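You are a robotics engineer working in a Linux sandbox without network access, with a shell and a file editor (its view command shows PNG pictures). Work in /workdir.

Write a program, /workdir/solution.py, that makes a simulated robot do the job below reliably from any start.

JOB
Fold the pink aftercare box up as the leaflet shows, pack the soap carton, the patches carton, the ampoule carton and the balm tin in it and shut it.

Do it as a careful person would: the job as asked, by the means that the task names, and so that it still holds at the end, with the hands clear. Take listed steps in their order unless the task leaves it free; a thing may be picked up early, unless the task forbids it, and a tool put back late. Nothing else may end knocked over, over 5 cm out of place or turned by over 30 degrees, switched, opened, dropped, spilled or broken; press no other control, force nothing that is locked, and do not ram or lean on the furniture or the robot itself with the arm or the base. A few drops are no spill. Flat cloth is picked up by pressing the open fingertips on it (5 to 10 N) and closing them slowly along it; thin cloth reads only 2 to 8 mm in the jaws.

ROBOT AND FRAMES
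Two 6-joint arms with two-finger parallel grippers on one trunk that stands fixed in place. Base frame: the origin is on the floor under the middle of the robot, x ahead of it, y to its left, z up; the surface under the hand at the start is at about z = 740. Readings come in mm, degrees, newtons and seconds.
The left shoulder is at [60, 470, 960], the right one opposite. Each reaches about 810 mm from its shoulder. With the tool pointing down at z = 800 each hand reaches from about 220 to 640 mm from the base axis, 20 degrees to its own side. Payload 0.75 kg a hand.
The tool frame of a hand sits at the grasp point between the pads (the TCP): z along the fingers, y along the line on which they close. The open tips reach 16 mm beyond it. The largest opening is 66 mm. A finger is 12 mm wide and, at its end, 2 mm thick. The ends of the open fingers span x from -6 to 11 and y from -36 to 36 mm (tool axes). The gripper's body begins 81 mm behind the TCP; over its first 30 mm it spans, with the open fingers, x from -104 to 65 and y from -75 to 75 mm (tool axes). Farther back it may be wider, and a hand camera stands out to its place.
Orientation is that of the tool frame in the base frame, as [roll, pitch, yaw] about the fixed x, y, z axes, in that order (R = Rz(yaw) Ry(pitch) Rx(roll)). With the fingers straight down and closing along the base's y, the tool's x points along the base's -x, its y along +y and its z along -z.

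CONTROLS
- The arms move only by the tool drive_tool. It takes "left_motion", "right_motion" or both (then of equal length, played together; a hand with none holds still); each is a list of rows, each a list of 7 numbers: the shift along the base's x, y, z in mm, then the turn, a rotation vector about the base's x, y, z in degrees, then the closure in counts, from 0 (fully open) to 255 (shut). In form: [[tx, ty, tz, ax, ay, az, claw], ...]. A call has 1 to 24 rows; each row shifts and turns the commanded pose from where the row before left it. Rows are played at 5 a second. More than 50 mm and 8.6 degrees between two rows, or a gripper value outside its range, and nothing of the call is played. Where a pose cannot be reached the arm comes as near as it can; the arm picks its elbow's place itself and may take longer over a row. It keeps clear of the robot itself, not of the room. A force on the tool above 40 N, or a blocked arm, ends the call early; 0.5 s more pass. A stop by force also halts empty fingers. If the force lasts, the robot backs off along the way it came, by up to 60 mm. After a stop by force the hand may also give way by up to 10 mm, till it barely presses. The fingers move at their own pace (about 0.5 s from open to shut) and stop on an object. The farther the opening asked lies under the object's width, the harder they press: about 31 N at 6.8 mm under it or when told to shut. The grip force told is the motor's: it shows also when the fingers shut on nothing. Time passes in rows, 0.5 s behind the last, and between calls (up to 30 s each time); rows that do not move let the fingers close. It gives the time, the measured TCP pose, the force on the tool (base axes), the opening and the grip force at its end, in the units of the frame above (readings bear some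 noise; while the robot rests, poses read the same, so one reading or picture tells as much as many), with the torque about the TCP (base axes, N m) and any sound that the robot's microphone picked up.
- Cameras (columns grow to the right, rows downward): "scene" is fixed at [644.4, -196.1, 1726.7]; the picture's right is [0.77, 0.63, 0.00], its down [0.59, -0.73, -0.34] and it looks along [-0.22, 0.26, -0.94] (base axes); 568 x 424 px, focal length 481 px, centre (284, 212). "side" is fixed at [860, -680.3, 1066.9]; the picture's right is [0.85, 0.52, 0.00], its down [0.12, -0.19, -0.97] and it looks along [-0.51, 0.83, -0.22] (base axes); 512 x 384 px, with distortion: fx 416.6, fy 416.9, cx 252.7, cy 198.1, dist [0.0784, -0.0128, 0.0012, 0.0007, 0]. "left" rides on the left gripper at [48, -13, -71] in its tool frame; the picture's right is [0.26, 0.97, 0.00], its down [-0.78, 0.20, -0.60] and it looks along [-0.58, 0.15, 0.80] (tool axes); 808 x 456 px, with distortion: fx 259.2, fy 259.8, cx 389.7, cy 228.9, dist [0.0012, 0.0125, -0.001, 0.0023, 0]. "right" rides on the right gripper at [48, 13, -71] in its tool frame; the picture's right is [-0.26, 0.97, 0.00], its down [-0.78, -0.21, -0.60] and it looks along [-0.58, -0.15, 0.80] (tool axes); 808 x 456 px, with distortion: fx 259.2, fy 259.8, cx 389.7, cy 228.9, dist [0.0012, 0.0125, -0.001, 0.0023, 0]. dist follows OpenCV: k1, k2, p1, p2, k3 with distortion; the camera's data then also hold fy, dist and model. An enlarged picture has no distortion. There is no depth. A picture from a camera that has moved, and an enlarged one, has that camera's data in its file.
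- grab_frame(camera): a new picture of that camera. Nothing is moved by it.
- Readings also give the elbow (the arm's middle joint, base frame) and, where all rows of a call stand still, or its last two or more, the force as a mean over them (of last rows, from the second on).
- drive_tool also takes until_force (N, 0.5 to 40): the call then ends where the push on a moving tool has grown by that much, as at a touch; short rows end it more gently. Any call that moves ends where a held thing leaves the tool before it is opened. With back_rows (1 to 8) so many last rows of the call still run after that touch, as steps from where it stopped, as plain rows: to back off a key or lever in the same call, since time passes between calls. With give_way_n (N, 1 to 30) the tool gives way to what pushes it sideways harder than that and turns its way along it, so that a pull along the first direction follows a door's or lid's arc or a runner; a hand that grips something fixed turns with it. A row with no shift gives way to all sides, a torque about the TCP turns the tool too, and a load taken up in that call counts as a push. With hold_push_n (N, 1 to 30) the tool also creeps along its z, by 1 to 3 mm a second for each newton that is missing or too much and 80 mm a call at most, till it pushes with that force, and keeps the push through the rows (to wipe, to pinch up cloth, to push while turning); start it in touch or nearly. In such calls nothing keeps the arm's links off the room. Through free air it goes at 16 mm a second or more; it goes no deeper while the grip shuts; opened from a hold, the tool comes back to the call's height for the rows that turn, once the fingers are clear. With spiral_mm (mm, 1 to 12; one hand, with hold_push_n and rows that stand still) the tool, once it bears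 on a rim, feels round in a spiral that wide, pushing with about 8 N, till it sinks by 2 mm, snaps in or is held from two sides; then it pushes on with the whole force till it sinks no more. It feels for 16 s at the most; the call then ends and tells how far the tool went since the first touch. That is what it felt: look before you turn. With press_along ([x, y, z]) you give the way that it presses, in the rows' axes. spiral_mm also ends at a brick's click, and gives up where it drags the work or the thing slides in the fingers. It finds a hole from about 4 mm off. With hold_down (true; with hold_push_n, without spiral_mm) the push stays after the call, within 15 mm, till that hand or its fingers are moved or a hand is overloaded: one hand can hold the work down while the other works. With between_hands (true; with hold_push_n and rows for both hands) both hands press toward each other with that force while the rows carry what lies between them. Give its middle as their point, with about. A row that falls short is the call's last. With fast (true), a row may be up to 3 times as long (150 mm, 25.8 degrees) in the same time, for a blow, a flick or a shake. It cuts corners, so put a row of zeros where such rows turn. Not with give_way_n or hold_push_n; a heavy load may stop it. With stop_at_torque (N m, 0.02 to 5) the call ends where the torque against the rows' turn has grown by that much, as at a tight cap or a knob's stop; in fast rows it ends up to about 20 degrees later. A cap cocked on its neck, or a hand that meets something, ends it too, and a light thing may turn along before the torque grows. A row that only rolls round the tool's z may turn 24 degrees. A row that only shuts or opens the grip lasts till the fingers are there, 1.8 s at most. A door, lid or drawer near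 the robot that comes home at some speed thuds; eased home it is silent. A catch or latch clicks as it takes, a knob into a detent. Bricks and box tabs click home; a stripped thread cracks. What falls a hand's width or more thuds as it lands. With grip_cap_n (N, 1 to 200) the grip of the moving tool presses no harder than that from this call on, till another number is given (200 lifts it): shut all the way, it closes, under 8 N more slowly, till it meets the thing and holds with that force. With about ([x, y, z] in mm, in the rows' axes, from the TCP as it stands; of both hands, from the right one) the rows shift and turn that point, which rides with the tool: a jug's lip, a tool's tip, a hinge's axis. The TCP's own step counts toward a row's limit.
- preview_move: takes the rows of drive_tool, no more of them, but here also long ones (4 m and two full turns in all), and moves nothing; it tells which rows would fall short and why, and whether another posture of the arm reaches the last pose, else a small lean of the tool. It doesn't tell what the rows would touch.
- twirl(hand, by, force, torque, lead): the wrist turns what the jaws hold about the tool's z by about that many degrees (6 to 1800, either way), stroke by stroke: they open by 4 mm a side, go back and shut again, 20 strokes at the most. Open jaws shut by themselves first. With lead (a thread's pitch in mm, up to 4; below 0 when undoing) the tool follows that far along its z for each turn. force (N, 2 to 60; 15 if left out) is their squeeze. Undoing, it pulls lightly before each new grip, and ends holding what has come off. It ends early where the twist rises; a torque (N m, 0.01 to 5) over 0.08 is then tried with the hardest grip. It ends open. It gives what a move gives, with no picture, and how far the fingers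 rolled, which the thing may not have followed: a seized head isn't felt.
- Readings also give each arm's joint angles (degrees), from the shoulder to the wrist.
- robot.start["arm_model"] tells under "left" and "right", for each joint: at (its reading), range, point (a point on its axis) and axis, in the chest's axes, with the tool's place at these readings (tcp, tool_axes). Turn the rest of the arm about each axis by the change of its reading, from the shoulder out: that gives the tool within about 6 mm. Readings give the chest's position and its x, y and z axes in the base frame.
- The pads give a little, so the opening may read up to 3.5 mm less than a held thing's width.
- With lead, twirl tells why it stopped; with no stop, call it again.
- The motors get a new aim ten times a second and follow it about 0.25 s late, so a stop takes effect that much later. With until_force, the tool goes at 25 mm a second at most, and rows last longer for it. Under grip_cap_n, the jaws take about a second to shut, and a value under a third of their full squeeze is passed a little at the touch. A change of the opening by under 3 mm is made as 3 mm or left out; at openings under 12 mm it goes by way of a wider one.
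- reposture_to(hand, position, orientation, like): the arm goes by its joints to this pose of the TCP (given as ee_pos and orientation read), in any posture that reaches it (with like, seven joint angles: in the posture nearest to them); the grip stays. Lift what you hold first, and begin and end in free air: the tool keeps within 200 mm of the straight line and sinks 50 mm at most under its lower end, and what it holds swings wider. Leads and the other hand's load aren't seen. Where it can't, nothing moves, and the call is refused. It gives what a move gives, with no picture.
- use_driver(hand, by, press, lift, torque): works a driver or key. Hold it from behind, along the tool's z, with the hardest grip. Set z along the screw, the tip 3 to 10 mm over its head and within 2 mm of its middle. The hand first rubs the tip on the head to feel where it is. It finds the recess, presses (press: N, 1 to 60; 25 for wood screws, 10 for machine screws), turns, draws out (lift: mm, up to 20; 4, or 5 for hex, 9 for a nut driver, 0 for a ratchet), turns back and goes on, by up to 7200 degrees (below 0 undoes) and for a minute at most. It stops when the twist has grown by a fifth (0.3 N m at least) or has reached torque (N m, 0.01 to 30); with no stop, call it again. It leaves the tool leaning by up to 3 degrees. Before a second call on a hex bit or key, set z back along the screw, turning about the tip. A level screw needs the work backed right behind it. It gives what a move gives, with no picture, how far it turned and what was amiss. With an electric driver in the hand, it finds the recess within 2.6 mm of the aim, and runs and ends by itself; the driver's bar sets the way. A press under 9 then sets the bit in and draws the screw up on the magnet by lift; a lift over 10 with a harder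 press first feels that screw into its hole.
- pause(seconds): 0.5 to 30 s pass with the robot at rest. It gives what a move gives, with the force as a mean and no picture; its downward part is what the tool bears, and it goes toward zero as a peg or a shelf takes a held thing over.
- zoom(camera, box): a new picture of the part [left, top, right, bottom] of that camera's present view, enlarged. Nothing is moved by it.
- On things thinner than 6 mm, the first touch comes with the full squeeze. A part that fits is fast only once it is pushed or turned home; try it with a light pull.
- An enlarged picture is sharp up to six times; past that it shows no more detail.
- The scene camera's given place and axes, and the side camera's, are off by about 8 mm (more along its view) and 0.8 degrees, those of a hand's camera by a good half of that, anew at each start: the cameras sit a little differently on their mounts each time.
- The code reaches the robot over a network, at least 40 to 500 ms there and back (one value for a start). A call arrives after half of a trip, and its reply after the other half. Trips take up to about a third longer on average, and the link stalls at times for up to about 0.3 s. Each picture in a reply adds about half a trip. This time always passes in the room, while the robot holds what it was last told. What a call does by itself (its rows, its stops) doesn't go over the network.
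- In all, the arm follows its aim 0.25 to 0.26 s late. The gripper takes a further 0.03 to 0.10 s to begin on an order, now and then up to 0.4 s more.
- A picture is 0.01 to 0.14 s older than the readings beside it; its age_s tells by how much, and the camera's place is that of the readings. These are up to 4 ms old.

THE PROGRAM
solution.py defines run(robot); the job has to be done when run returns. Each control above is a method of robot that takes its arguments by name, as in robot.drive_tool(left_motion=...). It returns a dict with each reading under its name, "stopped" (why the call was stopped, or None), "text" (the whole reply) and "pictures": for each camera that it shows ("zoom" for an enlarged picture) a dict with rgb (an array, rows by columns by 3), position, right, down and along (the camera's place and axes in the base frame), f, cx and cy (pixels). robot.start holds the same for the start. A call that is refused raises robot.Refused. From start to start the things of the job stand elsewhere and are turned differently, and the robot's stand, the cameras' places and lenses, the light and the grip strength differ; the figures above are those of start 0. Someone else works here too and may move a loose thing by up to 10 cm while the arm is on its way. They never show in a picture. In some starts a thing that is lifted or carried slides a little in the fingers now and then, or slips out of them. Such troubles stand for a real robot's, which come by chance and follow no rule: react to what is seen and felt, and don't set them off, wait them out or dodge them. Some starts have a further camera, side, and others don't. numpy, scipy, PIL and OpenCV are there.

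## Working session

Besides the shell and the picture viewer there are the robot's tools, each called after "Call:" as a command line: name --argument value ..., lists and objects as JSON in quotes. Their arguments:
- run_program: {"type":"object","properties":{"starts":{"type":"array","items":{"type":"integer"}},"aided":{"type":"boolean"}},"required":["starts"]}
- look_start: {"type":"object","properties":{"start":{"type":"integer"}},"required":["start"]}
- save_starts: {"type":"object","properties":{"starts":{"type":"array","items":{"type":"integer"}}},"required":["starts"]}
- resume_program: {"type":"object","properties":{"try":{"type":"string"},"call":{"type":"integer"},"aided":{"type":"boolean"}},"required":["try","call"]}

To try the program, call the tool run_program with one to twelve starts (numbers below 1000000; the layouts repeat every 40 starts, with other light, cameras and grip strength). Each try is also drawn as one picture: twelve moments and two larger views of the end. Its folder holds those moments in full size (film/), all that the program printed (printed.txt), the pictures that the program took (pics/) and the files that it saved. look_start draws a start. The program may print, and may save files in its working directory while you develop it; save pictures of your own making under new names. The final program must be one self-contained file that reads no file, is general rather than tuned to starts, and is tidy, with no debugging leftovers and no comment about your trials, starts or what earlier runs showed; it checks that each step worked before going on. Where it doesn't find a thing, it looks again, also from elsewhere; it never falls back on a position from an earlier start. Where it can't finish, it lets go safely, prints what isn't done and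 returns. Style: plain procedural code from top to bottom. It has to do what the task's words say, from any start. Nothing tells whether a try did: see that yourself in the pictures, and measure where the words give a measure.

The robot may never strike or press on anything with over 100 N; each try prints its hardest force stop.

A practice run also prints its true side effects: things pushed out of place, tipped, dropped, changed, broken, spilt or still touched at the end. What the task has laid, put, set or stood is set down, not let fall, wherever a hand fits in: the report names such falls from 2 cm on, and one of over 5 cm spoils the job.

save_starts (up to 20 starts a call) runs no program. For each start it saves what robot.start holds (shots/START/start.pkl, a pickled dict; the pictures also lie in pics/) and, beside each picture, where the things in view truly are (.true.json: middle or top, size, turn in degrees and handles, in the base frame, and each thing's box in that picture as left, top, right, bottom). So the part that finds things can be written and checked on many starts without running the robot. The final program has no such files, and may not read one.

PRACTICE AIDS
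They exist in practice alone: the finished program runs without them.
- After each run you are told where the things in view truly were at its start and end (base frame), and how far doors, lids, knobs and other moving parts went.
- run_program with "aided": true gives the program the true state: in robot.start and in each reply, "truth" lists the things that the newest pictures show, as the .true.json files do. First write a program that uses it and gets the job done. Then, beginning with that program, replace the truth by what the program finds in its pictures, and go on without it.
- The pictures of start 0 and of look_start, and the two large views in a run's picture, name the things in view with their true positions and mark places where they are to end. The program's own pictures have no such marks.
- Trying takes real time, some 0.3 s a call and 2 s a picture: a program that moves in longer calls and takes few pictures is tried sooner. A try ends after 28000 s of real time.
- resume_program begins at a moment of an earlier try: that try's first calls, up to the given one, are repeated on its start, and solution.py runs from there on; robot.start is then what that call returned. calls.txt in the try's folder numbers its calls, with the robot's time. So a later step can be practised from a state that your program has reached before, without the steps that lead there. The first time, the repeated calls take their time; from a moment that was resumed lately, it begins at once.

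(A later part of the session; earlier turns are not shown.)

```bash
cd /workdir && cat prog/c_motion.py prog/d_looking.py
```

```text
# ---------------------------------------------------------------- moving

# p and R: the tool in the base frame; width: the gap between the tips; load: the force and torque
# that it is to exert; squeeze: how far under that width the jaws are told to shut
Pose = namedtuple('Pose', 'p R width load squeeze')

BASE = (np.eye(3), np.zeros(3))
OPEN = 66.0
SHUT = 66.0   # as a squeeze: all the way
TIP = np.array([4.0, 0.0, 16.0])   # the middle of the shut tips, in the tool's axes
SHOULDER = {'left': np.array([60, 470, 960.0]), 'right': np.array([60, -470, 960.0])}

# The joints are soft, so each command leads its aim by what the joint will fall short.
SAG = np.radians([0, 0.15, 0.1, 0.6, 0.55, 0])            # per N m of the arm's own weight
YIELD = np.radians([0.72, 0.22, 0.27, 1.5, 0.62, 5])      # per N m of load
FRICTION = np.radians([0.24, 0.8, 0.6, 0.2, 0.2, 0.42])   # against the way it moves

# The looks refine one estimate: each joint's lasting offset from its reading (degrees), a nudge
# on top of it that holds only near the present posture, and the box's x, y and yaw.
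OFFSETS = {'left': slice(0, 6), 'right': slice(6, 12)}
NUDGES = {'left': slice(12, 18), 'right': slice(18, 24)}
PLACE = slice(24, 27)
OFFSET_SPREAD = (1, 0.5, 0.5, 2, 1.5, 2)
NUDGE_SPREAD = (0.15, 0.2, 0.3, 0.25, 0.3, 0.3)


def note(reply):
    """Keeps the newest readings, and counts the clicks that were heard."""
    state['readings'] = reply
    state['clicks'] += sum(line.count('click') for line in reply['text'].splitlines() if line.startswith('heard'))


def reading(hand, name):
    return state['readings'][f'{hand}_{name}']


def read_pose(hand):
    R = Rotation.from_euler('xyz', reading(hand, 'orientation'), degrees=True).as_matrix()
    return np.array(reading(hand, 'ee_pos')), R


def read_joints(hand):
    q = np.radians(reading(hand, 'joint angles'))[JOINTS]
    return solve_joints(arms[hand]['model'], *read_pose(hand), q)[0]


def joint_error(hand):
    """By how much the joints truly stand off their readings."""
    return np.radians(state['estimate'][OFFSETS[hand]] + state['estimate'][NUDGES[hand]])


def true_joints(hand):
    return read_joints(hand) + joint_error(hand)


def forget(part, spread):
    """Makes this part of the estimate as uncertain as the spread says."""
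    covariance = state['covariance']
    covariance[part], covariance[:, part] = 0, 0
    covariance[part, part] = np.diag(np.square(spread))


def tip_offset(width, finger):
    """A fingertip in the tool's axes: finger is 1 or -1, along the tool's y, or 0 for the middle."""
    return TIP + (0, finger * width / 2, 0)


def pose(tip, z, x, width=0.0, finger=0, push=(0, 0, 0), squeeze=0.0, frame=None):
    """The pose that puts a fingertip at this place, fingers along z, and pushes there with that force.

    Places and directions are in the box frame, unless another is given.
    """
    R_frame, t_frame = frame or state['box']
    R, force = R_frame @ tool_axes(z, x), R_frame @ push
    offset = R @ tip_offset(width, finger)
    return Pose(t_frame + R_frame @ tip - offset, R, width, np.r_[force, np.cross(offset, force)] / 1000, squeeze)


def reaching_pose(hand, tip, width=0.0, push=(0, 0, 0), least=0):
    """The pose that puts the tips at this point of the base frame, leaning as far as the reach demands."""
    outward = (tip - SHOULDER[hand]) * (1, 1, 0)
    tilt = max(least, np.degrees(np.arcsin(np.clip((np.linalg.norm(outward) - 560) / 221, 0, 0.7))))
    z = sind(tilt) * unit(outward) - cosd(tilt) * UP
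    return pose(tip + UP * 5 * sind(tilt), z, -outward, width, push=push, frame=BASE)


def tip_now(hand, finger=0):
    """Where a fingertip is, in the box frame."""
    p, R = chain(arms[hand]['model'], true_joints(hand))[:2]
    tip = p + R @ tip_offset(reading(hand, 'gripper_width'), finger)
    return (tip - state['box'][1]) @ state['box'][0]


def commands_for(hand, path, speed, rows=None):
    """The poses and claw counts to command, five a second, so that the hand follows this path."""
    arm, commands = arms[hand], []
    for end in path:
        start = arm['aim']
        turn = rotation_vector(end.R @ start.R.T)
        seconds = max(np.linalg.norm(end.p - start.p) / speed, np.degrees(np.linalg.norm(turn)) / 35,
                      abs(end.width - start.width) / min(120, 0.7 * speed),
                      100 * np.linalg.norm(end.load[:3] - start.load[:3]))
        count = rows or max(1, int(np.ceil(5 * seconds - 0.001)))
        for share in np.arange(1, count + 1) / count:
            q, miss = solve_joints(arm['model'], start.p + share * (end.p - start.p),
                                   rotation(share * turn) @ start.R, arm['q'])
            if miss > 1:
                raise Trouble(f'the {hand} hand cannot reach a pose')
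            load = start.load + share * (end.load - start.load)
            loaded = q - joint_error(hand) + YIELD * (chain(arm['model'], q)[2].T @ load)
            arm['way'] = np.clip(arm['way'] + np.degrees(loaded - arm['loaded']) / 0.15, -1, 1)
            arm['q'], arm['loaded'] = q, loaded
            arm['command'] = loaded - SAG * gravity_torque(arm['model'], q) + FRICTION * arm['way']
            asked = start.width + share * (end.width - start.width) - end.squeeze
            commands.append((*chain(arm['model'], arm['command'])[:2], round(255 * np.clip(1 - asked / OPEN, 0, 1))))
        arm['aim'] = end
    return commands


def take_stock(hand):
    """Lets the next move begin where the hand has got to."""
    arm = arms[hand]
    arm['q'] = arm['loaded'] = true_joints(hand)
    arm['aim'] = Pose(*chain(arm['model'], arm['q'])[:2], reading(hand, 'gripper_width'), np.zeros(6), 0)


def play(commands, **options):
    """Sends the commanded poses to the robot as rows of steps."""
    first, count = 0, max(len(poses) for poses in commands.values())
    while first < count:
        motions = {}
        for hand, poses in commands.items():
            p, R = arms[hand]['sent']
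            rows = motions[f'{hand}_motion'] = []
            for i in range(first, min(count, first + 24)):
                p_next, R_next, claw = poses[min(i, len(poses) - 1)]
                step = np.r_[p_next - p, np.degrees(rotation_vector(R_next @ R.T))]
                step /= max(1, np.linalg.norm(step[:3]) / 49, np.linalg.norm(step[3:]) / 8.5)
                rows.append([*step.tolist(), int(claw)])
                p, R = p + step[:3], rotation(np.radians(step[3:])) @ R
            arms[hand]['sent'] = p, R
        note(state['robot'].drive_tool(**motions, **options))
        stopped = state['readings']['stopped']
        if not stopped:
            first += 24
        elif 'left the tool' in stopped:
            for hand in commands:
                arms[hand].update(sent=read_pose(hand), adrift=True)
            first += max(0, int(re.search(r'row (\d+)', stopped).group(1)) - 1)
        else:
            for hand in HANDS:
                arms[hand].update(sent=read_pose(hand), adrift=True)
                take_stock(hand)
            raise Trouble(stopped)


def go(speed=120, cap=None, **paths):
    """Moves one hand or both through poses, at that many mm a second, with the grip capped."""
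    options = {'grip_cap_n': cap} if cap else {}
    play({hand: commands_for(hand, path if isinstance(path, list) else [path], speed)
          for hand, path in paths.items()}, **options)


def insist(hand, path, speed, cap=None, most=25):
    """Follows the path pose by pose, and leads each by what the hand has fallen short so far."""
    lead = np.zeros(3)
    for target in path:
        for _ in range(4):
            go(speed, cap, **{hand: target._replace(p=target.p + lead)})
            short = target.p - chain(arms[hand]['model'], true_joints(hand))[0]
            lead += 0.7 * short
            if np.linalg.norm(lead) > most:
                raise Trouble(f'the {hand} hand meets resistance')
            if np.linalg.norm(short) < 4:
                break


def wait(seconds):
    note(state['robot'].pause(seconds=seconds))


def set_command(hand, p, R):
    """Gives the arm an absolute pose, from which later rows count. For free air only."""
    angles = Rotation.from_matrix(R).as_euler('xyz', degrees=True)
    note(state['robot'].reposture_to(hand=hand, position=p.tolist(), orientation=angles.tolist(),
                                     like=reading(hand, 'joint angles')))
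    arms[hand].update(sent=(p, R), adrift=False)


def resync(hand):
    """After a stop the robot counts its rows from a pose that is known only roughly."""
    if arms[hand]['adrift']:
        set_command(hand, *arms[hand]['sent'])


def posture(hand, target):
    """The joint angles for this pose with the forearm and the wrist rolled least, and their miss."""
    side = 1 if hand == 'left' else -1
    tries = [solve_joints(arms[hand]['model'], target.p, target.R, [0.7 * side, 0.5, 1.6, forearm, 1.0, wrist])
             for forearm in (0, -1.2, 1.2) for wrist in (-2, 0, 2)]
    return min(tries, key=lambda found: 100 * found[1] + np.abs(found[0]) @ (0, 0, 0, 1, 0, 0.3) + 5 * (found[0][4] < 0))


def within_reach(hand, target):
    """Whether the arm gets there easily, with the hand clear of the robot's stand."""
    q, miss = posture(hand, target)
    return miss < 1 and q[2] > 0.45 and 0.25 < q[4] < 2.1 and target.p[0] > 205


def travel(hand, target):
    """Goes through free air by the joints, which keeps clear of the wrist's singularity."""
    arm = arms[hand]
    start, (end, miss) = arm['q'], posture(hand, target)
    if miss > 1:
        raise Trouble(f'the {hand} hand cannot reach a pose')
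    steps = int(np.abs(end - start).max() / 0.1) + 2
    state['estimate'][NUDGES[hand]] = 0
    forget(NUDGES[hand], NUDGE_SPREAD)
    go(200, **{hand: [Pose(*chain(arm['model'], q)[:2], target.width, np.zeros(6), target.squeeze)
                      for q in np.linspace(start, end, steps + 1)[1:]]})


def rise(hand, height):
    """Lifts the tips straight up to this height over the table, if they are lower."""
    aim = arms[hand]['aim']
    lowest = min((aim.p + aim.R @ tip_offset(aim.width, finger))[2] for finger in (1, -1))
    if lowest < TABLE + height:
        go(**{hand: aim._replace(p=aim.p + UP * (TABLE + height - lowest), load=np.zeros(6))})
    resync(hand)


def park(hand):
    side = 1 if hand == 'left' else -1
    travel(hand, Pose(np.array([330, 280 * side, 1000.0]), tool_axes(-UP, (-1, 0, 0)), OPEN, np.zeros(6), 0))


def start_up(robot):
    state.update(robot=robot, readings=robot.start, clicks=0, estimate=np.zeros(27), covariance=np.zeros((27, 27)),
                 angles=dict.fromkeys(NAMES[1:], 0.0))
    for hand in HANDS:
        side = 1 if hand == 'left' else -1
        arm = arms[hand] = dict(model=arm_model(robot.start, hand), way=np.zeros(6))
        forget(OFFSETS[hand], OFFSET_SPREAD)
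        p, R = np.array([330, 280 * side, 1000.0]), tool_axes(-UP, (-1, 0, 0))
        set_command(hand, p, R)
        arm['q'] = arm['loaded'] = read_joints(hand)
        arm['aim'] = Pose(p, R, OPEN, np.zeros(6), 0)
        arm['mount'] = (orthonormal([(0.256 * side, 0.9667, 0), (-0.7757, 0.2053 * side, -0.5968),
                                     (-0.5769, 0.1527 * side, 0.8024)]), np.array([48, -12.4 * side, -71.0]))


# ---------------------------------------------------------------- looking with the hands

# The finger on the tool's +y side, with y counted from half the opening: three straight stretches
# of its outline as the hand's camera sees it (both ends, and the way out), and its bulk.
FINGER_OUTLINE = [((9.2, 2.5, 14), (13.2, 11.1, -6), (1, 0.3, 0.3)),
                  ((6.9, -0.5, 16), (1.1, -0.5, 16), (0, -1, 0.3)),
                  ((-1.9, -0.2, 13), (-16.7, 3.8, -29), (-0.5, -1, 0))]
FINGER_BULK = np.array([(8.8, -0.5, 16), (-0.8, -0.5, 16), (8.8, 1.6, 16), (18, 22, -30), (-17, 4, -30),
                        (-23, 5.5, -47), (-23, 26, -47), (24, 26, -47)])


def hand_view(hand):
    """A new picture from this hand's camera, with the fingers taken out of it."""
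    picture = state['robot'].grab_frame(camera=hand)['pictures'][hand]
    p, R = chain(arms[hand]['model'], true_joints(hand))[:2]
    R_mount, t_mount = arms[hand]['mount']
    view = make_view(picture, R @ R_mount, p + R @ t_mount)
    mask = np.zeros(view['open'].shape, np.uint8)
    for finger in (1, -1):
        points = (FINGER_BULK + (0, reading(hand, 'gripper_width') / 2, 0)) * (1, finger, 1)
        pixels = to_pixels(view, (points - t_mount) @ R_mount)[0]
        cv2.fillConvexPoly(mask, cv2.convexHull(np.round(pixels).astype(np.int32)), 1)
    hide(view, mask)
    return view


def fit_mount(hand, view):
    """Finds how the camera sits on the hand from the outline of the open fingers."""
    points, along, outward = [], [], []
    for finger in (1, -1):
        for a, b, out in FINGER_OUTLINE:
            line = (np.linspace(a, b, 11) + (0, OPEN / 2, 0)) * (1, finger, 1)
            points += list(line)
            along += [unit(line[1] - line[0])] * len(line)
            outward += [np.multiply(out, (1, finger, 1))] * len(line)
    points, along, outward = np.array(points), np.array(along), np.array(outward)
    R0, t0 = arms[hand]['mount']
    normals = edge_normals(view, (points - t0) @ R0, along @ R0, outward @ R0)[2]
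    shifts = np.mgrid[-16:17:2, -16:17:2, -16:17:2].reshape(3, -1).T
    pixels = to_pixels(view, (points - t0 - shifts[:, None]) @ R0)[0]
    light = np.log(view['light'] + 20)
    contrast = np.clip(sample(light, pixels + 4 * normals) - sample(light, pixels - 4 * normals), -1, 0.8)
    change = np.r_[shifts[contrast.sum(1).argmax()], np.zeros(3)]
    stiffness = 1 / np.array([5, 5, 5, 0.3, 0.3, 0.3]) ** 2
    for reach in (7, 4, 3, 3):
        R, t = rotation(np.radians(change[3:])) @ R0, t0 + change[:3]
        pixels, _, normals = edge_normals(view, (points - t) @ R, along @ R, outward @ R)
        offset, rise = find_steps(-view['light'], np.ones_like(light), pixels, normals, reach)
        gradient = normal_gradient(view, (points - t) @ R, normals) @ R.T
        J = -np.c_[gradient, np.radians(np.cross(points - t, gradient))]
        step, _, miss = robust_step(J, offset, 1.0 * (rise > 25), reach, stiffness, change)
        change += step
    if np.mean((rise > 25) & (np.abs(miss) < 1)) < 0.8:
        return False
    arms[hand]['mount'] = rotation(np.radians(change[3:])) @ R0, t0 + change[:3]
    return True


def facing_pose(hand, target, distance, forward, sideways, roll):
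    """The pose whose camera has this point in the clear, at that distance.

    The fingers lean away from the shoulder and to the left by these angles, and are rolled about their line.
    """
    outward = unit((target - SHOULDER[hand]) * (1, 1, 0))
    z = np.array([outward, np.cross(UP, outward), UP]).T @ lean(forward, sideways)
    R = tool_axes(z, turned(UP, roll) @ -outward)
    eye = target - distance * R @ unit((-0.28, 0, 1))
    return Pose(eye - R @ (48, 0, -71), R, OPEN, np.zeros(6), 0)


def weigh_in(hand, fit, still):
    """Refines the estimate by one sighting of the box, which must lie flat on the table.

    still says that the box has not been touched since the last look. Returns whether the sighting made sense.
    """
    R, t = fit['box']
    if not still:
        forget(PLACE, (30, 30, 15))
    box = state['box'] if still else flat_frame(t[0], t[1], yaw_of(R))
    p, _, J, _ = chain(arms[hand]['model'], true_joints(hand))
    H = np.zeros((6, 27))
    H[:, OFFSETS[hand]] = H[:, NUDGES[hand]] = np.vstack([np.radians(J[:3] + np.cross(J[3:].T, t - p).T), J[3:]])
    H[[0, 1, 5], PLACE] = -np.eye(3)
    miss = np.r_[t - box[1], np.degrees(rotation_vector(R @ box[0].T))]
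    axes = np.kron(np.eye(2), R)
    noise = 0.25 * axes @ fit['covariance'] @ axes.T + np.diag([0.1] * 3 + [0.005] * 3)
    trust = np.linalg.inv(H @ state['covariance'] @ H.T + noise)
    if miss @ trust @ miss > 60:
        return still and weigh_in(hand, fit, False)
    gain = state['covariance'] @ H.T @ trust
    state['estimate'][PLACE] = *box[1][:2], yaw_of(box[0])
    state['estimate'] -= gain @ miss
    state['covariance'] -= gain @ H @ state['covariance']
    state['box'] = flat_frame(*state['estimate'][PLACE])
    return True


def see_box(view, doubt, shift, turn, sway=(3.0, 1.0)):
    """Searches the view for the box, and fits it from many values of each doubtful crease (name: span)."""
    angles = state['angles']
    box = search_box(view, state['box'], angles, shift, turn, doubt)
    spreads = {name: 2.0 if abs(angles[name]) > 3 else 0.7 for name in angles} | dict.fromkeys(doubt, 6.0)
    best = fit_box(view, box, angles, spreads, sway)
    for name, span in doubt.items():
        start = angles | {other: best['angles'][other] for other in doubt}
        for angle in np.arange(max(0, angles[name] - span), angles[name] + span + 1, 10):
            fit = fit_box(view, box, start | {name: angle}, spreads, sway)
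            best = max(best, fit, key=lambda fit: fit['score'])
    return best


def look(hand, doubt=None, still=False):
    """Finds the box and the doubtful creases with this hand's camera. Returns whether it did."""
    wait(0.5)
    view = hand_view(hand)
    sway = (3.0, 1.0) if state['calibrated'] else (12.0, 4.0)
    for shift, turn in ((12, 5), (125, 45)):
        fit = see_box(view, doubt or {}, shift, turn, sway)
        if fit['found'] >= 30 and fit['share'] > 0.7 and fit['sure'] < 5 and weigh_in(hand, fit, still):
            state['angles'] = fit['angles']
            return True
    return False


# distance, forward lean, sideways lean and roll for looks from afar
FAR_VIEWS = {'left': [(340, 0, 0, -20), (260, 0, 30, -70), (340, 20, -30, -70), (280, 0, 15, 20), (300, 20, -30, -35)],
             'right': [(260, 20, 0, 35), (340, 35, 30, 35), (300, 30, -15, 0), (260, 35, 15, -20)]}


def far_views(hand):
    """Takes the hand to each of its views from afar that it can reach."""
    for view in FAR_VIEWS[hand]:
        target = state['box'][1] + state['box'][0] @ ((0, 30, 0) if hand == 'left' else (20, -20, 0))
        target = facing_pose(hand, target, *view)
        if within_reach(hand, target):
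            travel(hand, target)
            yield


def find_box(hand, doubt=None):
    """Looks for the box from afar, from one place after another."""
    rise(hand, 150)
    if not any(look(hand, doubt) for _ in far_views(hand)):
        raise Trouble('the box is not to be seen')


def box_shift(frame):
    """How far the box lies from this frame, in mm; a degree of turn counts as 2 mm."""
    return max(np.linalg.norm(state['box'][1] - frame[1]), 2 * abs(yaw_of(frame[0].T @ state['box'][0])))


def approach(hand, hover, doubt=None, still=False):
    """Takes the hand to hover(), a pose over the box, and looks, till the box lies where it was thought."""
    for _ in range(4):
        before = state['box']
        travel(hand, hover())
        if not look(hand, doubt, still):
            find_box(hand, doubt)
        elif box_shift(before) < 20:
            return
    raise Trouble('the box is not to be seen from near')


def calibrate():
    """Finds the blank, how each camera sits on its hand, and the offsets of the joints."""
    state.update(box=flat_frame(340, 125, -45), calibrated=False)
    for hand in HANDS:
        mounted, seen = False, 0
        for _ in far_views(hand):
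            wait(0.5)
            mounted = mounted or fit_mount(hand, hand_view(hand))
            seen += mounted and look(hand, still=seen > 0 or hand == 'right')
        park(hand)
        if seen < 2:
            raise Trouble(f'the {hand} camera does not find the blank')
        forget(OFFSETS[hand], np.zeros(6))
    state['calibrated'] = True
```

```bash
cd /workdir && cat prog/e_flat.py prog/f_front.py
```

```text
# ---------------------------------------------------------------- sliding the blank

def in_base(frame, point):
    return frame[1] + frame[0] @ point


def drag_forces(spots, goal, press):
    """The sideways force at each spot that overcomes the friction under the two pressed panels."""
    now = state['box']
    corners = np.array([(x, y, 0) for x in (-85, 85) for y in (-66, 66, 118, 240)], float)
    way = np.array([in_base(goal, corner) - in_base(now, corner) for corner in corners]) @ now[0]
    friction = 0.1 * press * way / (np.linalg.norm(way, axis=1)[:, None] + 1)
    lever = (spots['left'] - spots['right']) * (1, 1, 0)
    torque = np.cross(corners - (spots['left'] + spots['right']) / 2, friction).sum(0)[2]
    couple = torque * np.cross(UP, lever) / (lever @ lever)
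    return {'left': friction.sum(0) / 2 + couple, 'right': friction.sum(0) / 2 - couple}


def slide_blank(goal, press=11):
    """Both hands press on flat panels and drag the blank toward this frame."""
    now = state['box']
    near = [np.array(spot) for spot in ((40, -95, CARD), (40, -30, CARD), (55, 25, CARD))]
    if state['angles']['right front ear'] > 20:
        near = [np.array(spot) for spot in ((20, -10, CARD), (35, 30, CARD))]
    clear = [spot for spot in near if in_base(now, spot)[0] > 285 and in_base(goal, spot)[0] > 285]
    spots = {'left': np.array((-30, 200, CARD)), 'right': (clear or near[::-1])[0]}
    forces = drag_forces(spots, goal, press)

    def at(hand, frame, up=0, push=(0, 0, 0)):
        return reaching_pose(hand, in_base(frame, spots[hand]) + UP * up, push=frame[0] @ push)

    for hand in HANDS:
        rise(hand, 90)
    approach('left', lambda: at('left', state['box'], 130)._replace(width=OPEN))
    if box_shift(now) > 20:
        return
    now = state['box']
    travel('right', at('right', now, 90))
    go(**{hand: [at(hand, now, 80), at(hand, now, 12)] for hand in HANDS})
    go(25, **{hand: [at(hand, now), at(hand, now, push=-press * UP)] for hand in HANDS})
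    start, end = (np.r_[frame[1][:2], yaw_of(frame[0])] for frame in (now, goal))
    frames = [flat_frame(*place) for place in np.linspace(start, end, int(box_shift(goal) / 6) + 3)]
    play({hand: [command for frame in frames[:1] * 2 + frames + frames[-1:] * 2
                 for command in commands_for(hand, [at(hand, frame, push=forces[hand] - press * UP)], 200, rows=1)]
          for hand in HANDS})
    state['box'] = goal
    go(**{hand: [at(hand, goal, push=-4 * UP), at(hand, goal), at(hand, goal, 90)] for hand in HANDS})


def arrange(x, y, yaw, leeway=12):
    """Slides the blank till it lies about here."""
    goal = flat_frame(x, y, yaw)
    if box_shift(goal) < leeway:
        return
    for _ in range(6):
        slide_blank(goal)
        approach('left', lambda: reaching_pose('left', in_base(state['box'], (-30, 200, 130)), OPEN))
        if box_shift(goal) < min(leeway, 10):
            return park('right')
    raise Trouble('the blank does not slide into place')


# ---------------------------------------------------------------- folding a panel that lies flat

# How the left hand takes each panel: the point on its crease, the panel's length, which way the
# tool's x runs along the crease, the hand's lean along the crease, and how hard it presses.
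PINCHES = {'left side': ((-86.5, 35), 49.7, -1, 0, 21), 'right side': ((86.5, 0), 49.7, 1, 8, 26),
           'inner wall': ((0, -124.5), 48.5, -1, 0, 20), 'right wing': ((82.2, 194), 41.8, 1, 8, 26),
           'left wing': ((-82.2, 194), 41.8, 1, 0, 21), 'flap': ((0, 240.7), 43.2, 1, 0, 21)}


def pinch_axes(name):
    """The way out from the crease, the hand's axes when upright, and which finger is the inner one."""
    _, _, x_sign, along_lean, _ = PINCHES[name]
    outward = np.array([*PANELS[name][2], 0.0])
    R = tool_axes(-UP, x_sign * np.cross(UP, outward))
    return outward, R @ turned((0, 1, 0), along_lean), -int(np.sign(R[:, 1] @ outward))


def pinch_pose(name, inset, tilt, width, press=0, up=0, squeeze=0):
    """The inner fingertip stands this far inside the crease; the tilt about it raises the outer one."""
    outward, R, inner = pinch_axes(name)
    R = turned(CREASE_AXIS[name], tilt) @ R
    tip = np.array([*PINCHES[name][0], CARD + up]) - inset * outward
    return pose(tip, R[:, 2], R[:, 0], width, inner, -press * UP, squeeze)


def pinch_width(angle, tilt, inset, length):
    """The opening at which the outer finger just touches the panel."""
    edge = np.array([length * cosd(angle) + 1.2 * sind(angle) + inset, length * sind(angle) - 1.2 * cosd(angle) - 1.3])
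    height = edge @ (-sind(tilt), cosd(tilt))
    width = edge @ (cosd(tilt), sind(tilt)) - 0.105 * height
    if height > 0:
        width = max(width, (inset * sind(angle) + 1.2 + 1.3 * cosd(angle)) / sind(angle - tilt))
    return width


def level_tilt(name, inset, width):
    """Feels the tilt at which the inner tip stands on the card and the outer one on the table."""
    inner = pinch_axes(name)[2]
    go(left=[pinch_pose(name, inset, 3, width, up=up) for up in (70, 8)])
    go(20, left=[pinch_pose(name, inset, 3, width, press) for press in (0, 12)])
    on_card = tip_now('left', inner)[2]
    lag = tip_now('left', -inner)[2] - on_card - width * sind(3)
    go(20, left=[pinch_pose(name, inset, -2.3, width, 12), pinch_pose(name, inset, -7, width, 12, up=5.3)])
    on_table = tip_now('left', -inner)[2]
    lag += on_table - tip_now('left', inner)[2] + width * sind(7)
    return np.degrees((on_table - on_card - lag / 2) / width) - 0.5


def end_pinch(name, inset, tilt):
    go(40, left=[pinch_pose(name, inset, tilt, OPEN, 10), pinch_pose(name, inset, tilt, OPEN, up=8),
                 pinch_pose(name, inset, 5, OPEN, up=8)])
    go(left=pinch_pose(name, inset, 3, OPEN, up=65))
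    resync('left')


def catch_edge(name, inset):
    """Holds the blank down with one tip, and lifts the flat panel by its cut edge with the other."""
    _, length, _, _, press = PINCHES[name]
    span = length + inset
    width = min(65, span + 6)
    tilt = level_tilt(name, inset, width) + 0.4
    go(20, left=pinch_pose(name, inset, tilt, width, press))
    go(100, cap=8, left=[pinch_pose(name, inset, tilt + more, span, press, squeeze=SHUT)
                         for more in (0, 0, *np.linspace(0, 3.5, 7))])
    go(100, left=pinch_pose(name, inset, 48, span - 3, 16, squeeze=SHUT))
    if reading('left', 'gripper_width') > span - 20:
        wait(4)
    caught = reading('left', 'gripper_width') > span - 20
    end_pinch(name, inset, 48)
    state['angles'][name] = 26.0 if caught else 4.0
    return caught


def stroke_plan(angle, goal, inset, length):
    """Panel angle, hand tilt and opening along a stroke that keeps the outer finger under the panel."""
    height = length * sind(angle - 2) - inset * sind(2)
    top = min(44, np.degrees(np.arcsin(min(1, 0.65 * length / inset))))
    touch = inset * sind(top)
    plan = []
    for now in np.linspace(angle, goal, int(max(0, goal - angle) / 9) + 2):
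        least = max(min(height, 22), height - 0.6 * (now - angle))
        tilt = max([2] + [tilt for tilt in np.arange(2, top, 0.5)
                          if length * sind(now - tilt) - inset * sind(tilt) >= least or now - tilt > 90])
        if now > 90 + top:
            tilt = min(tilt, 1 + np.degrees(np.arctan2(touch * sind(now) - 1.2 * cosd(now) - 1.3,
                                                       inset + touch * cosd(now) + 1.2 * sind(now))))
        plan.append((now, tilt, pinch_width(now, tilt, inset, length)))
    return plan


def bend_panel(name, inset, goal):
    """Holds the blank down with one tip, and bends the raised panel on by tilting and shutting the hand."""
    _, length, _, _, press = PINCHES[name]
    angle, felt = state['angles'][name], inset
    go(80, left=[pinch_pose(name, inset, 4, OPEN, up=up) for up in (70, 8)])
    go(25, left=[pinch_pose(name, inset, 4, OPEN), pinch_pose(name, inset, 2, OPEN, press)])
    width = min(65, pinch_width(angle, 2, inset, length))
    if angle < 50:
        go(35, cap=8, left=[pinch_pose(name, inset, 2, width, press, squeeze=8)] * 4)
        extra = reading('left', 'gripper_width') - width
        felt += extra if extra > -5.5 and angle < 40 else 0
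    plan = stroke_plan(angle + 8 * (angle >= 40), goal, felt, length)
    while len(plan) > 1:
        part = [step for step in plan[1:] if step[2] > plan[0][2] - 9] or plan[1:2]
        squeeze = 5 if part[0][0] - part[0][1] < 52 else 1
        go(60, cap=8 if part[0][0] < 105 else 11,
           left=[pinch_pose(name, inset, tilt, width, press, squeeze=squeeze) for _, tilt, width in part])
        plan = plan[len(part):]
        reached, tilt, width = plan[0]
        if reading('left', 'gripper_width') > width + 4:
            go(60, left=pinch_pose(name, inset, tilt, reading('left', 'gripper_width'), press, squeeze=squeeze))
            break
    wait(5)
    end_pinch(name, inset, tilt)
    state['angles'][name] = max(angle, 0.6 * (reached - 3))


def look_at_panel(name, span=40):
    """Takes the left hand over a panel, to where it shows against the table, and tells whether the box was in place."""
    before = state['box']
    approach('left', lambda: pinch_pose(name, 75, 3, OPEN, up=90), {name: span})
    return box_shift(before) < 12


def fold_flat(name, rest, place, inset=7):
    """Folds a panel up from the table till it stays at about this angle; place() puts the box right."""
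    length = PINCHES[name][1]
    goal = rest / 0.6 + 3
    for _ in range(12):
        place()
        in_place = look_at_panel(name)
        angle = state['angles'][name]
        if angle > rest - 4:
            return
        if not in_place:
            continue
        if angle < 12:
            catch_edge(name, inset)
        else:
            deep = min(0.72 * length if goal < 145 else length + 4, 58 - length * cosd(angle))
            bend_panel(name, deep, min(goal, 75 + 99.4 * deep / length))
    raise Trouble(f'the {name} does not stay up')


def fold_left_side():
    fold_flat('left side', 88, lambda: arrange(372, 165, -32, 16))


def fold_right_side():
    fold_flat('right side', 88, lambda: arrange(365, 158, -32, 22))


# ---------------------------------------------------------------- the ears

FRONT_PLACE = (369, 99, -31)   # where the box lies while its front is folded

# For each ear: its corner of the box, the hand that folds it, how that hand leans inward along x
# and along y (at the start and at the end), the height of its tip and how far it bends the ear.
EARS = {'right front ear': ((1, -1), 'right', (4, -14), (8, 20), 14, 132),
        'left front ear': ((-1, -1), 'right', (-9, -14), (3, 20), 17, 132),
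        'left back ear': ((-1, 1), 'left', (4, -14), (8, 27), 14, 138),
        'right back ear': ((1, 1), 'left', (4, -14), (8, 27), 14, 138)}


def ear_pose(name, angle, push=0, up=0):
    """The outer finger lies against the ear, low down and near its end."""
    (sx, sy), _, x_leans, y_leans, height, _ = EARS[name]
    z = lean(-sx * np.interp(angle, (60, 130), x_leans), -sy * np.interp(angle, (0, 70), y_leans))
    along = np.array([-sx * sind(angle), sy * cosd(angle), 0])
    normal = np.array([sx * cosd(angle), sy * sind(angle), 0])
    bulk = np.array([(side * (5 + 0.32 * back), -sx * y, -back) for back in (0, 30) for side in (-1, 1)
                     for y in (0.1 * back, 2 + 0.47 * back)]) @ tool_axes(z, (0, -1, 0)).T
    tip = np.array([sx * 88.5, sy * 63.3, height + up]) + 45 * along + (1.2 - (bulk @ normal).min()) * normal
    return pose(tip, z, (0, -1, 0), 30, -sx, -push * normal)


def fold_ear(name):
    """Swings an ear in till it stays across the box."""
    (sx, sy), hand, _, _, _, goal = EARS[name]
    for _ in range(4):
        approach(hand, lambda: pose((sx * 55, sy * 65 - 25, 125), lean(0, -sy * 8), (0, -1, 0), OPEN), {name: 50})
        angle = state['angles'][name]
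        if angle > 70:
            return
        start = min(angle - 18, 50)
        go(**{hand: [ear_pose(name, start, up=70), ear_pose(name, start)]})
        go(40, **{hand: [ear_pose(name, now, np.interp(now - angle, (0, 20, 70), (0, 1, 2)))
                         for now in np.linspace(angle, goal, 9)]})
        wait(5)
        go(60, **{hand: [ear_pose(name, now) for now in (110, 90, 70, 55)] + [ear_pose(name, 55, up=70)]})
        resync(hand)
        state['angles'][name] = 70.0
    raise Trouble(f'the {name} does not stay in')


def pin(spot, z):
    """The left hand holds the floor down at this spot."""
    def at(up, press=0, width=0):
        return pose((*spot, CARD + 2 + up), z, (0, -1, 0), width, push=-press * UP)

    before = state['box']
    approach('left', lambda: at(110, width=OPEN))
    if box_shift(before) > 20:
        raise Trouble('the box has been moved')
    go(left=[at(80), at(12)])
    go(25, left=[at(0), at(0, 18)])


def unpin():
    go(left=arms['left']['aim']._replace(load=np.zeros(6)))
    rise('left', 95)


def fold_front_ears():
    arrange(*FRONT_PLACE, 12)
    pin((-5, 45), lean(10, -22))
    fold_ear('right front ear')
    fold_ear('left front ear')
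    park('right')
    unpin()


# ---------------------------------------------------------------- the front wall

GRIP_X = np.array([8.0, 0, 0])   # the right hand works on the front wall a little right of its middle
FRONT = ('front wall', 'wall top', 'inner wall')


def slope(angle):
    """The direction that rises from the box's y axis by this angle."""
    return np.array([0, cosd(angle), sind(angle)])


def front_point(wall, total, r):
    """The point on the inner wall's outer face, r from its crease; total is the sum of the three creases."""
    return (GRIP_X + (0, -66.5, 1.2) + 51.2 * slope(180 - wall) + 6.8 * slope(180 - (wall + total) / 2)
            + r * slope(180 - total) + 1.2 * slope(270 - total))


def front_angles():
    return state['angles']['front wall'], sum(state['angles'][name] for name in FRONT)


def look_at_front(doubt):
    approach('right', lambda: pose((8, -115, 135), lean(0, 12), (-1, 0, 0), OPEN), doubt)


def loosen_inner_wall():
    """Creases the inner wall so that a fingertip fits under its edge."""
    for _ in range(6):
        arrange(*FRONT_PLACE, 20)
        before = state['box']
        approach('left', lambda: pinch_pose('inner wall', 75, 3, OPEN, up=90))
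        if box_shift(before) < 12 and catch_edge('inner wall', 8):
            return state['angles'].update({'wall top': 9.0, 'inner wall': 13.0})
    raise Trouble('the inner wall does not come up')


def raise_front():
    """The near finger of the right hand lifts the inner wall's edge, and the front wall with it."""
    def at(total, push=0, off=(0, 0, 0)):
        wall = np.interp(total, (start, 100, 140, 185), (first_wall, 46, 63, 76))
        # the edge rides on the pad, till the wall is steep enough for the tip to reach its face
        on_pad, on_tip = front_point(wall, total, 48.5) - 16 * slope(120), front_point(wall, total, 35)
        tip = on_pad + np.clip((total - 55) / 25, 0, 1) * (on_tip - on_pad)
        tip[2] = max(tip[2], 3)
        return pose(tip + off, lean(0, np.interp(total, (80, 150), (24, 16))), (-1, 0, 0), 50, -1, push * slope(90 - total))

    first_wall, start = front_angles()
    go(right=[at(start, off=(0, -20, 80)), at(start, off=(0, -16, 10))])
    go(30, right=[at(start, off=(0, -12, 0)), at(start, off=(0, 2, 0))])
    go(40, right=[at(total, 2, (0, 3, 0)) for total in np.linspace(start, 100, 6)[1:]])
    insist('right', [at(total, 2.5) for total in (125, 150, 170, 185)], 40)
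    wait(5)
    go(60, right=[at(total) for total in (160, 135, 110)] + [at(110, off=(0, -15, 40))])
    resync('right')
    state['angles'].update(zip(FRONT, (46.0, 30.0, 29.0)))


def wall_pose(height, down=0, width=9, squeeze=0):
    """The right hand's fingers stand on either side of the doubled front wall."""
    return pose(GRIP_X + (0, -63, height), lean(0, 2), (-1, 0, 0), width, push=-down * UP, squeeze=squeeze)


def roll_front():
    """The far finger rolls the inner wall in while the near one backs the front wall, and both then pinch them."""
    def at(total, push=0, off=(0, 0, 0)):
        wall = np.interp(total, (start, 180, 200, 235, 255), (first_wall, 75, 80, 85, 88))
        tilt = np.interp(total, (130, 200, 255), (16, 7, 2))
        tip = front_point(wall, total, 40)
        width = min(OPEN, ((tip - (0, -66.5, 1.2)) @ slope(90 - wall) + 2) / cosd(90 - wall - tilt))
        return pose(tip + off, lean(0, tilt), (-1, 0, 0), width if total > 185 else OPEN, 1, push * slope(90 - total))

    first_wall, start = front_angles()
    start = min(start, 175)
    clear = 12 * slope(270 - start)
    go(right=[at(start, off=clear + (0, -3, 40)), at(start, off=clear + (0, 0, 4))])
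    insist('right', [at(start, off=clear / 3)] + [at(total, 3) for total in np.linspace(start, 180, 5)[1:]]
           + [at(total, 4.5) for total in (195, 210, 225, 240, 255)], 35, cap=12)
    go(30, cap=10, right=[wall_pose(15, 3, squeeze=SHUT)] * 8)


def press_tabs_home():
    """While the right hand pinches the doubled wall, the left presses on its ridge till the tabs click."""
    def at(height, press=0):
        return pose((-68, -62.5, height), lean(21, -10), (0, -1, 0), push=-press * UP)

    aside = pose((-110, 30, 115), lean(21, -10), (0, -1, 0))
    unpin()
    go(left=[aside, at(90), at(68)])
    go(25, left=[at(56)] + [at(54, press) for press in (5, 10, 15, 20, 24) for _ in range(2)])
    wait(2)
    go(30, cap=5, right=[wall_pose(15, 3, squeeze=SHUT)] * 3)
    wait(6)
    inside = pose(GRIP_X + (0, -43, 16), lean(0, 2), (-1, 0, 0), 40, 1)
    go(30, right=[wall_pose(15, squeeze=SHUT), inside, inside])
    wait(2)
    go(left=[at(56), at(90), aside])
    rise('right', 90)
    state['angles'].update(zip(FRONT, (90.0, 84.0, 96.0)))
    state['angles'].update(dict.fromkeys(('left side', 'right side', 'left front ear', 'right front ear'), 89.0))


def fold_front():
    """Raises the front wall and rolls the inner wall in over the ears, till its tabs hold."""
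    if front_angles()[1] < 15:
        loosen_inner_wall()
    arrange(*FRONT_PLACE, 12)
    pin((-45, 50), lean(10, -22))
    look_at_front({})
    raise_front()
    look_at_front({'front wall': 20, 'inner wall': 25})
    if front_angles()[0] < 30:
        raise Trouble('the front wall does not come up')
    roll_front()
    press_tabs_home()
    look_at_front({'front wall': 45})
```

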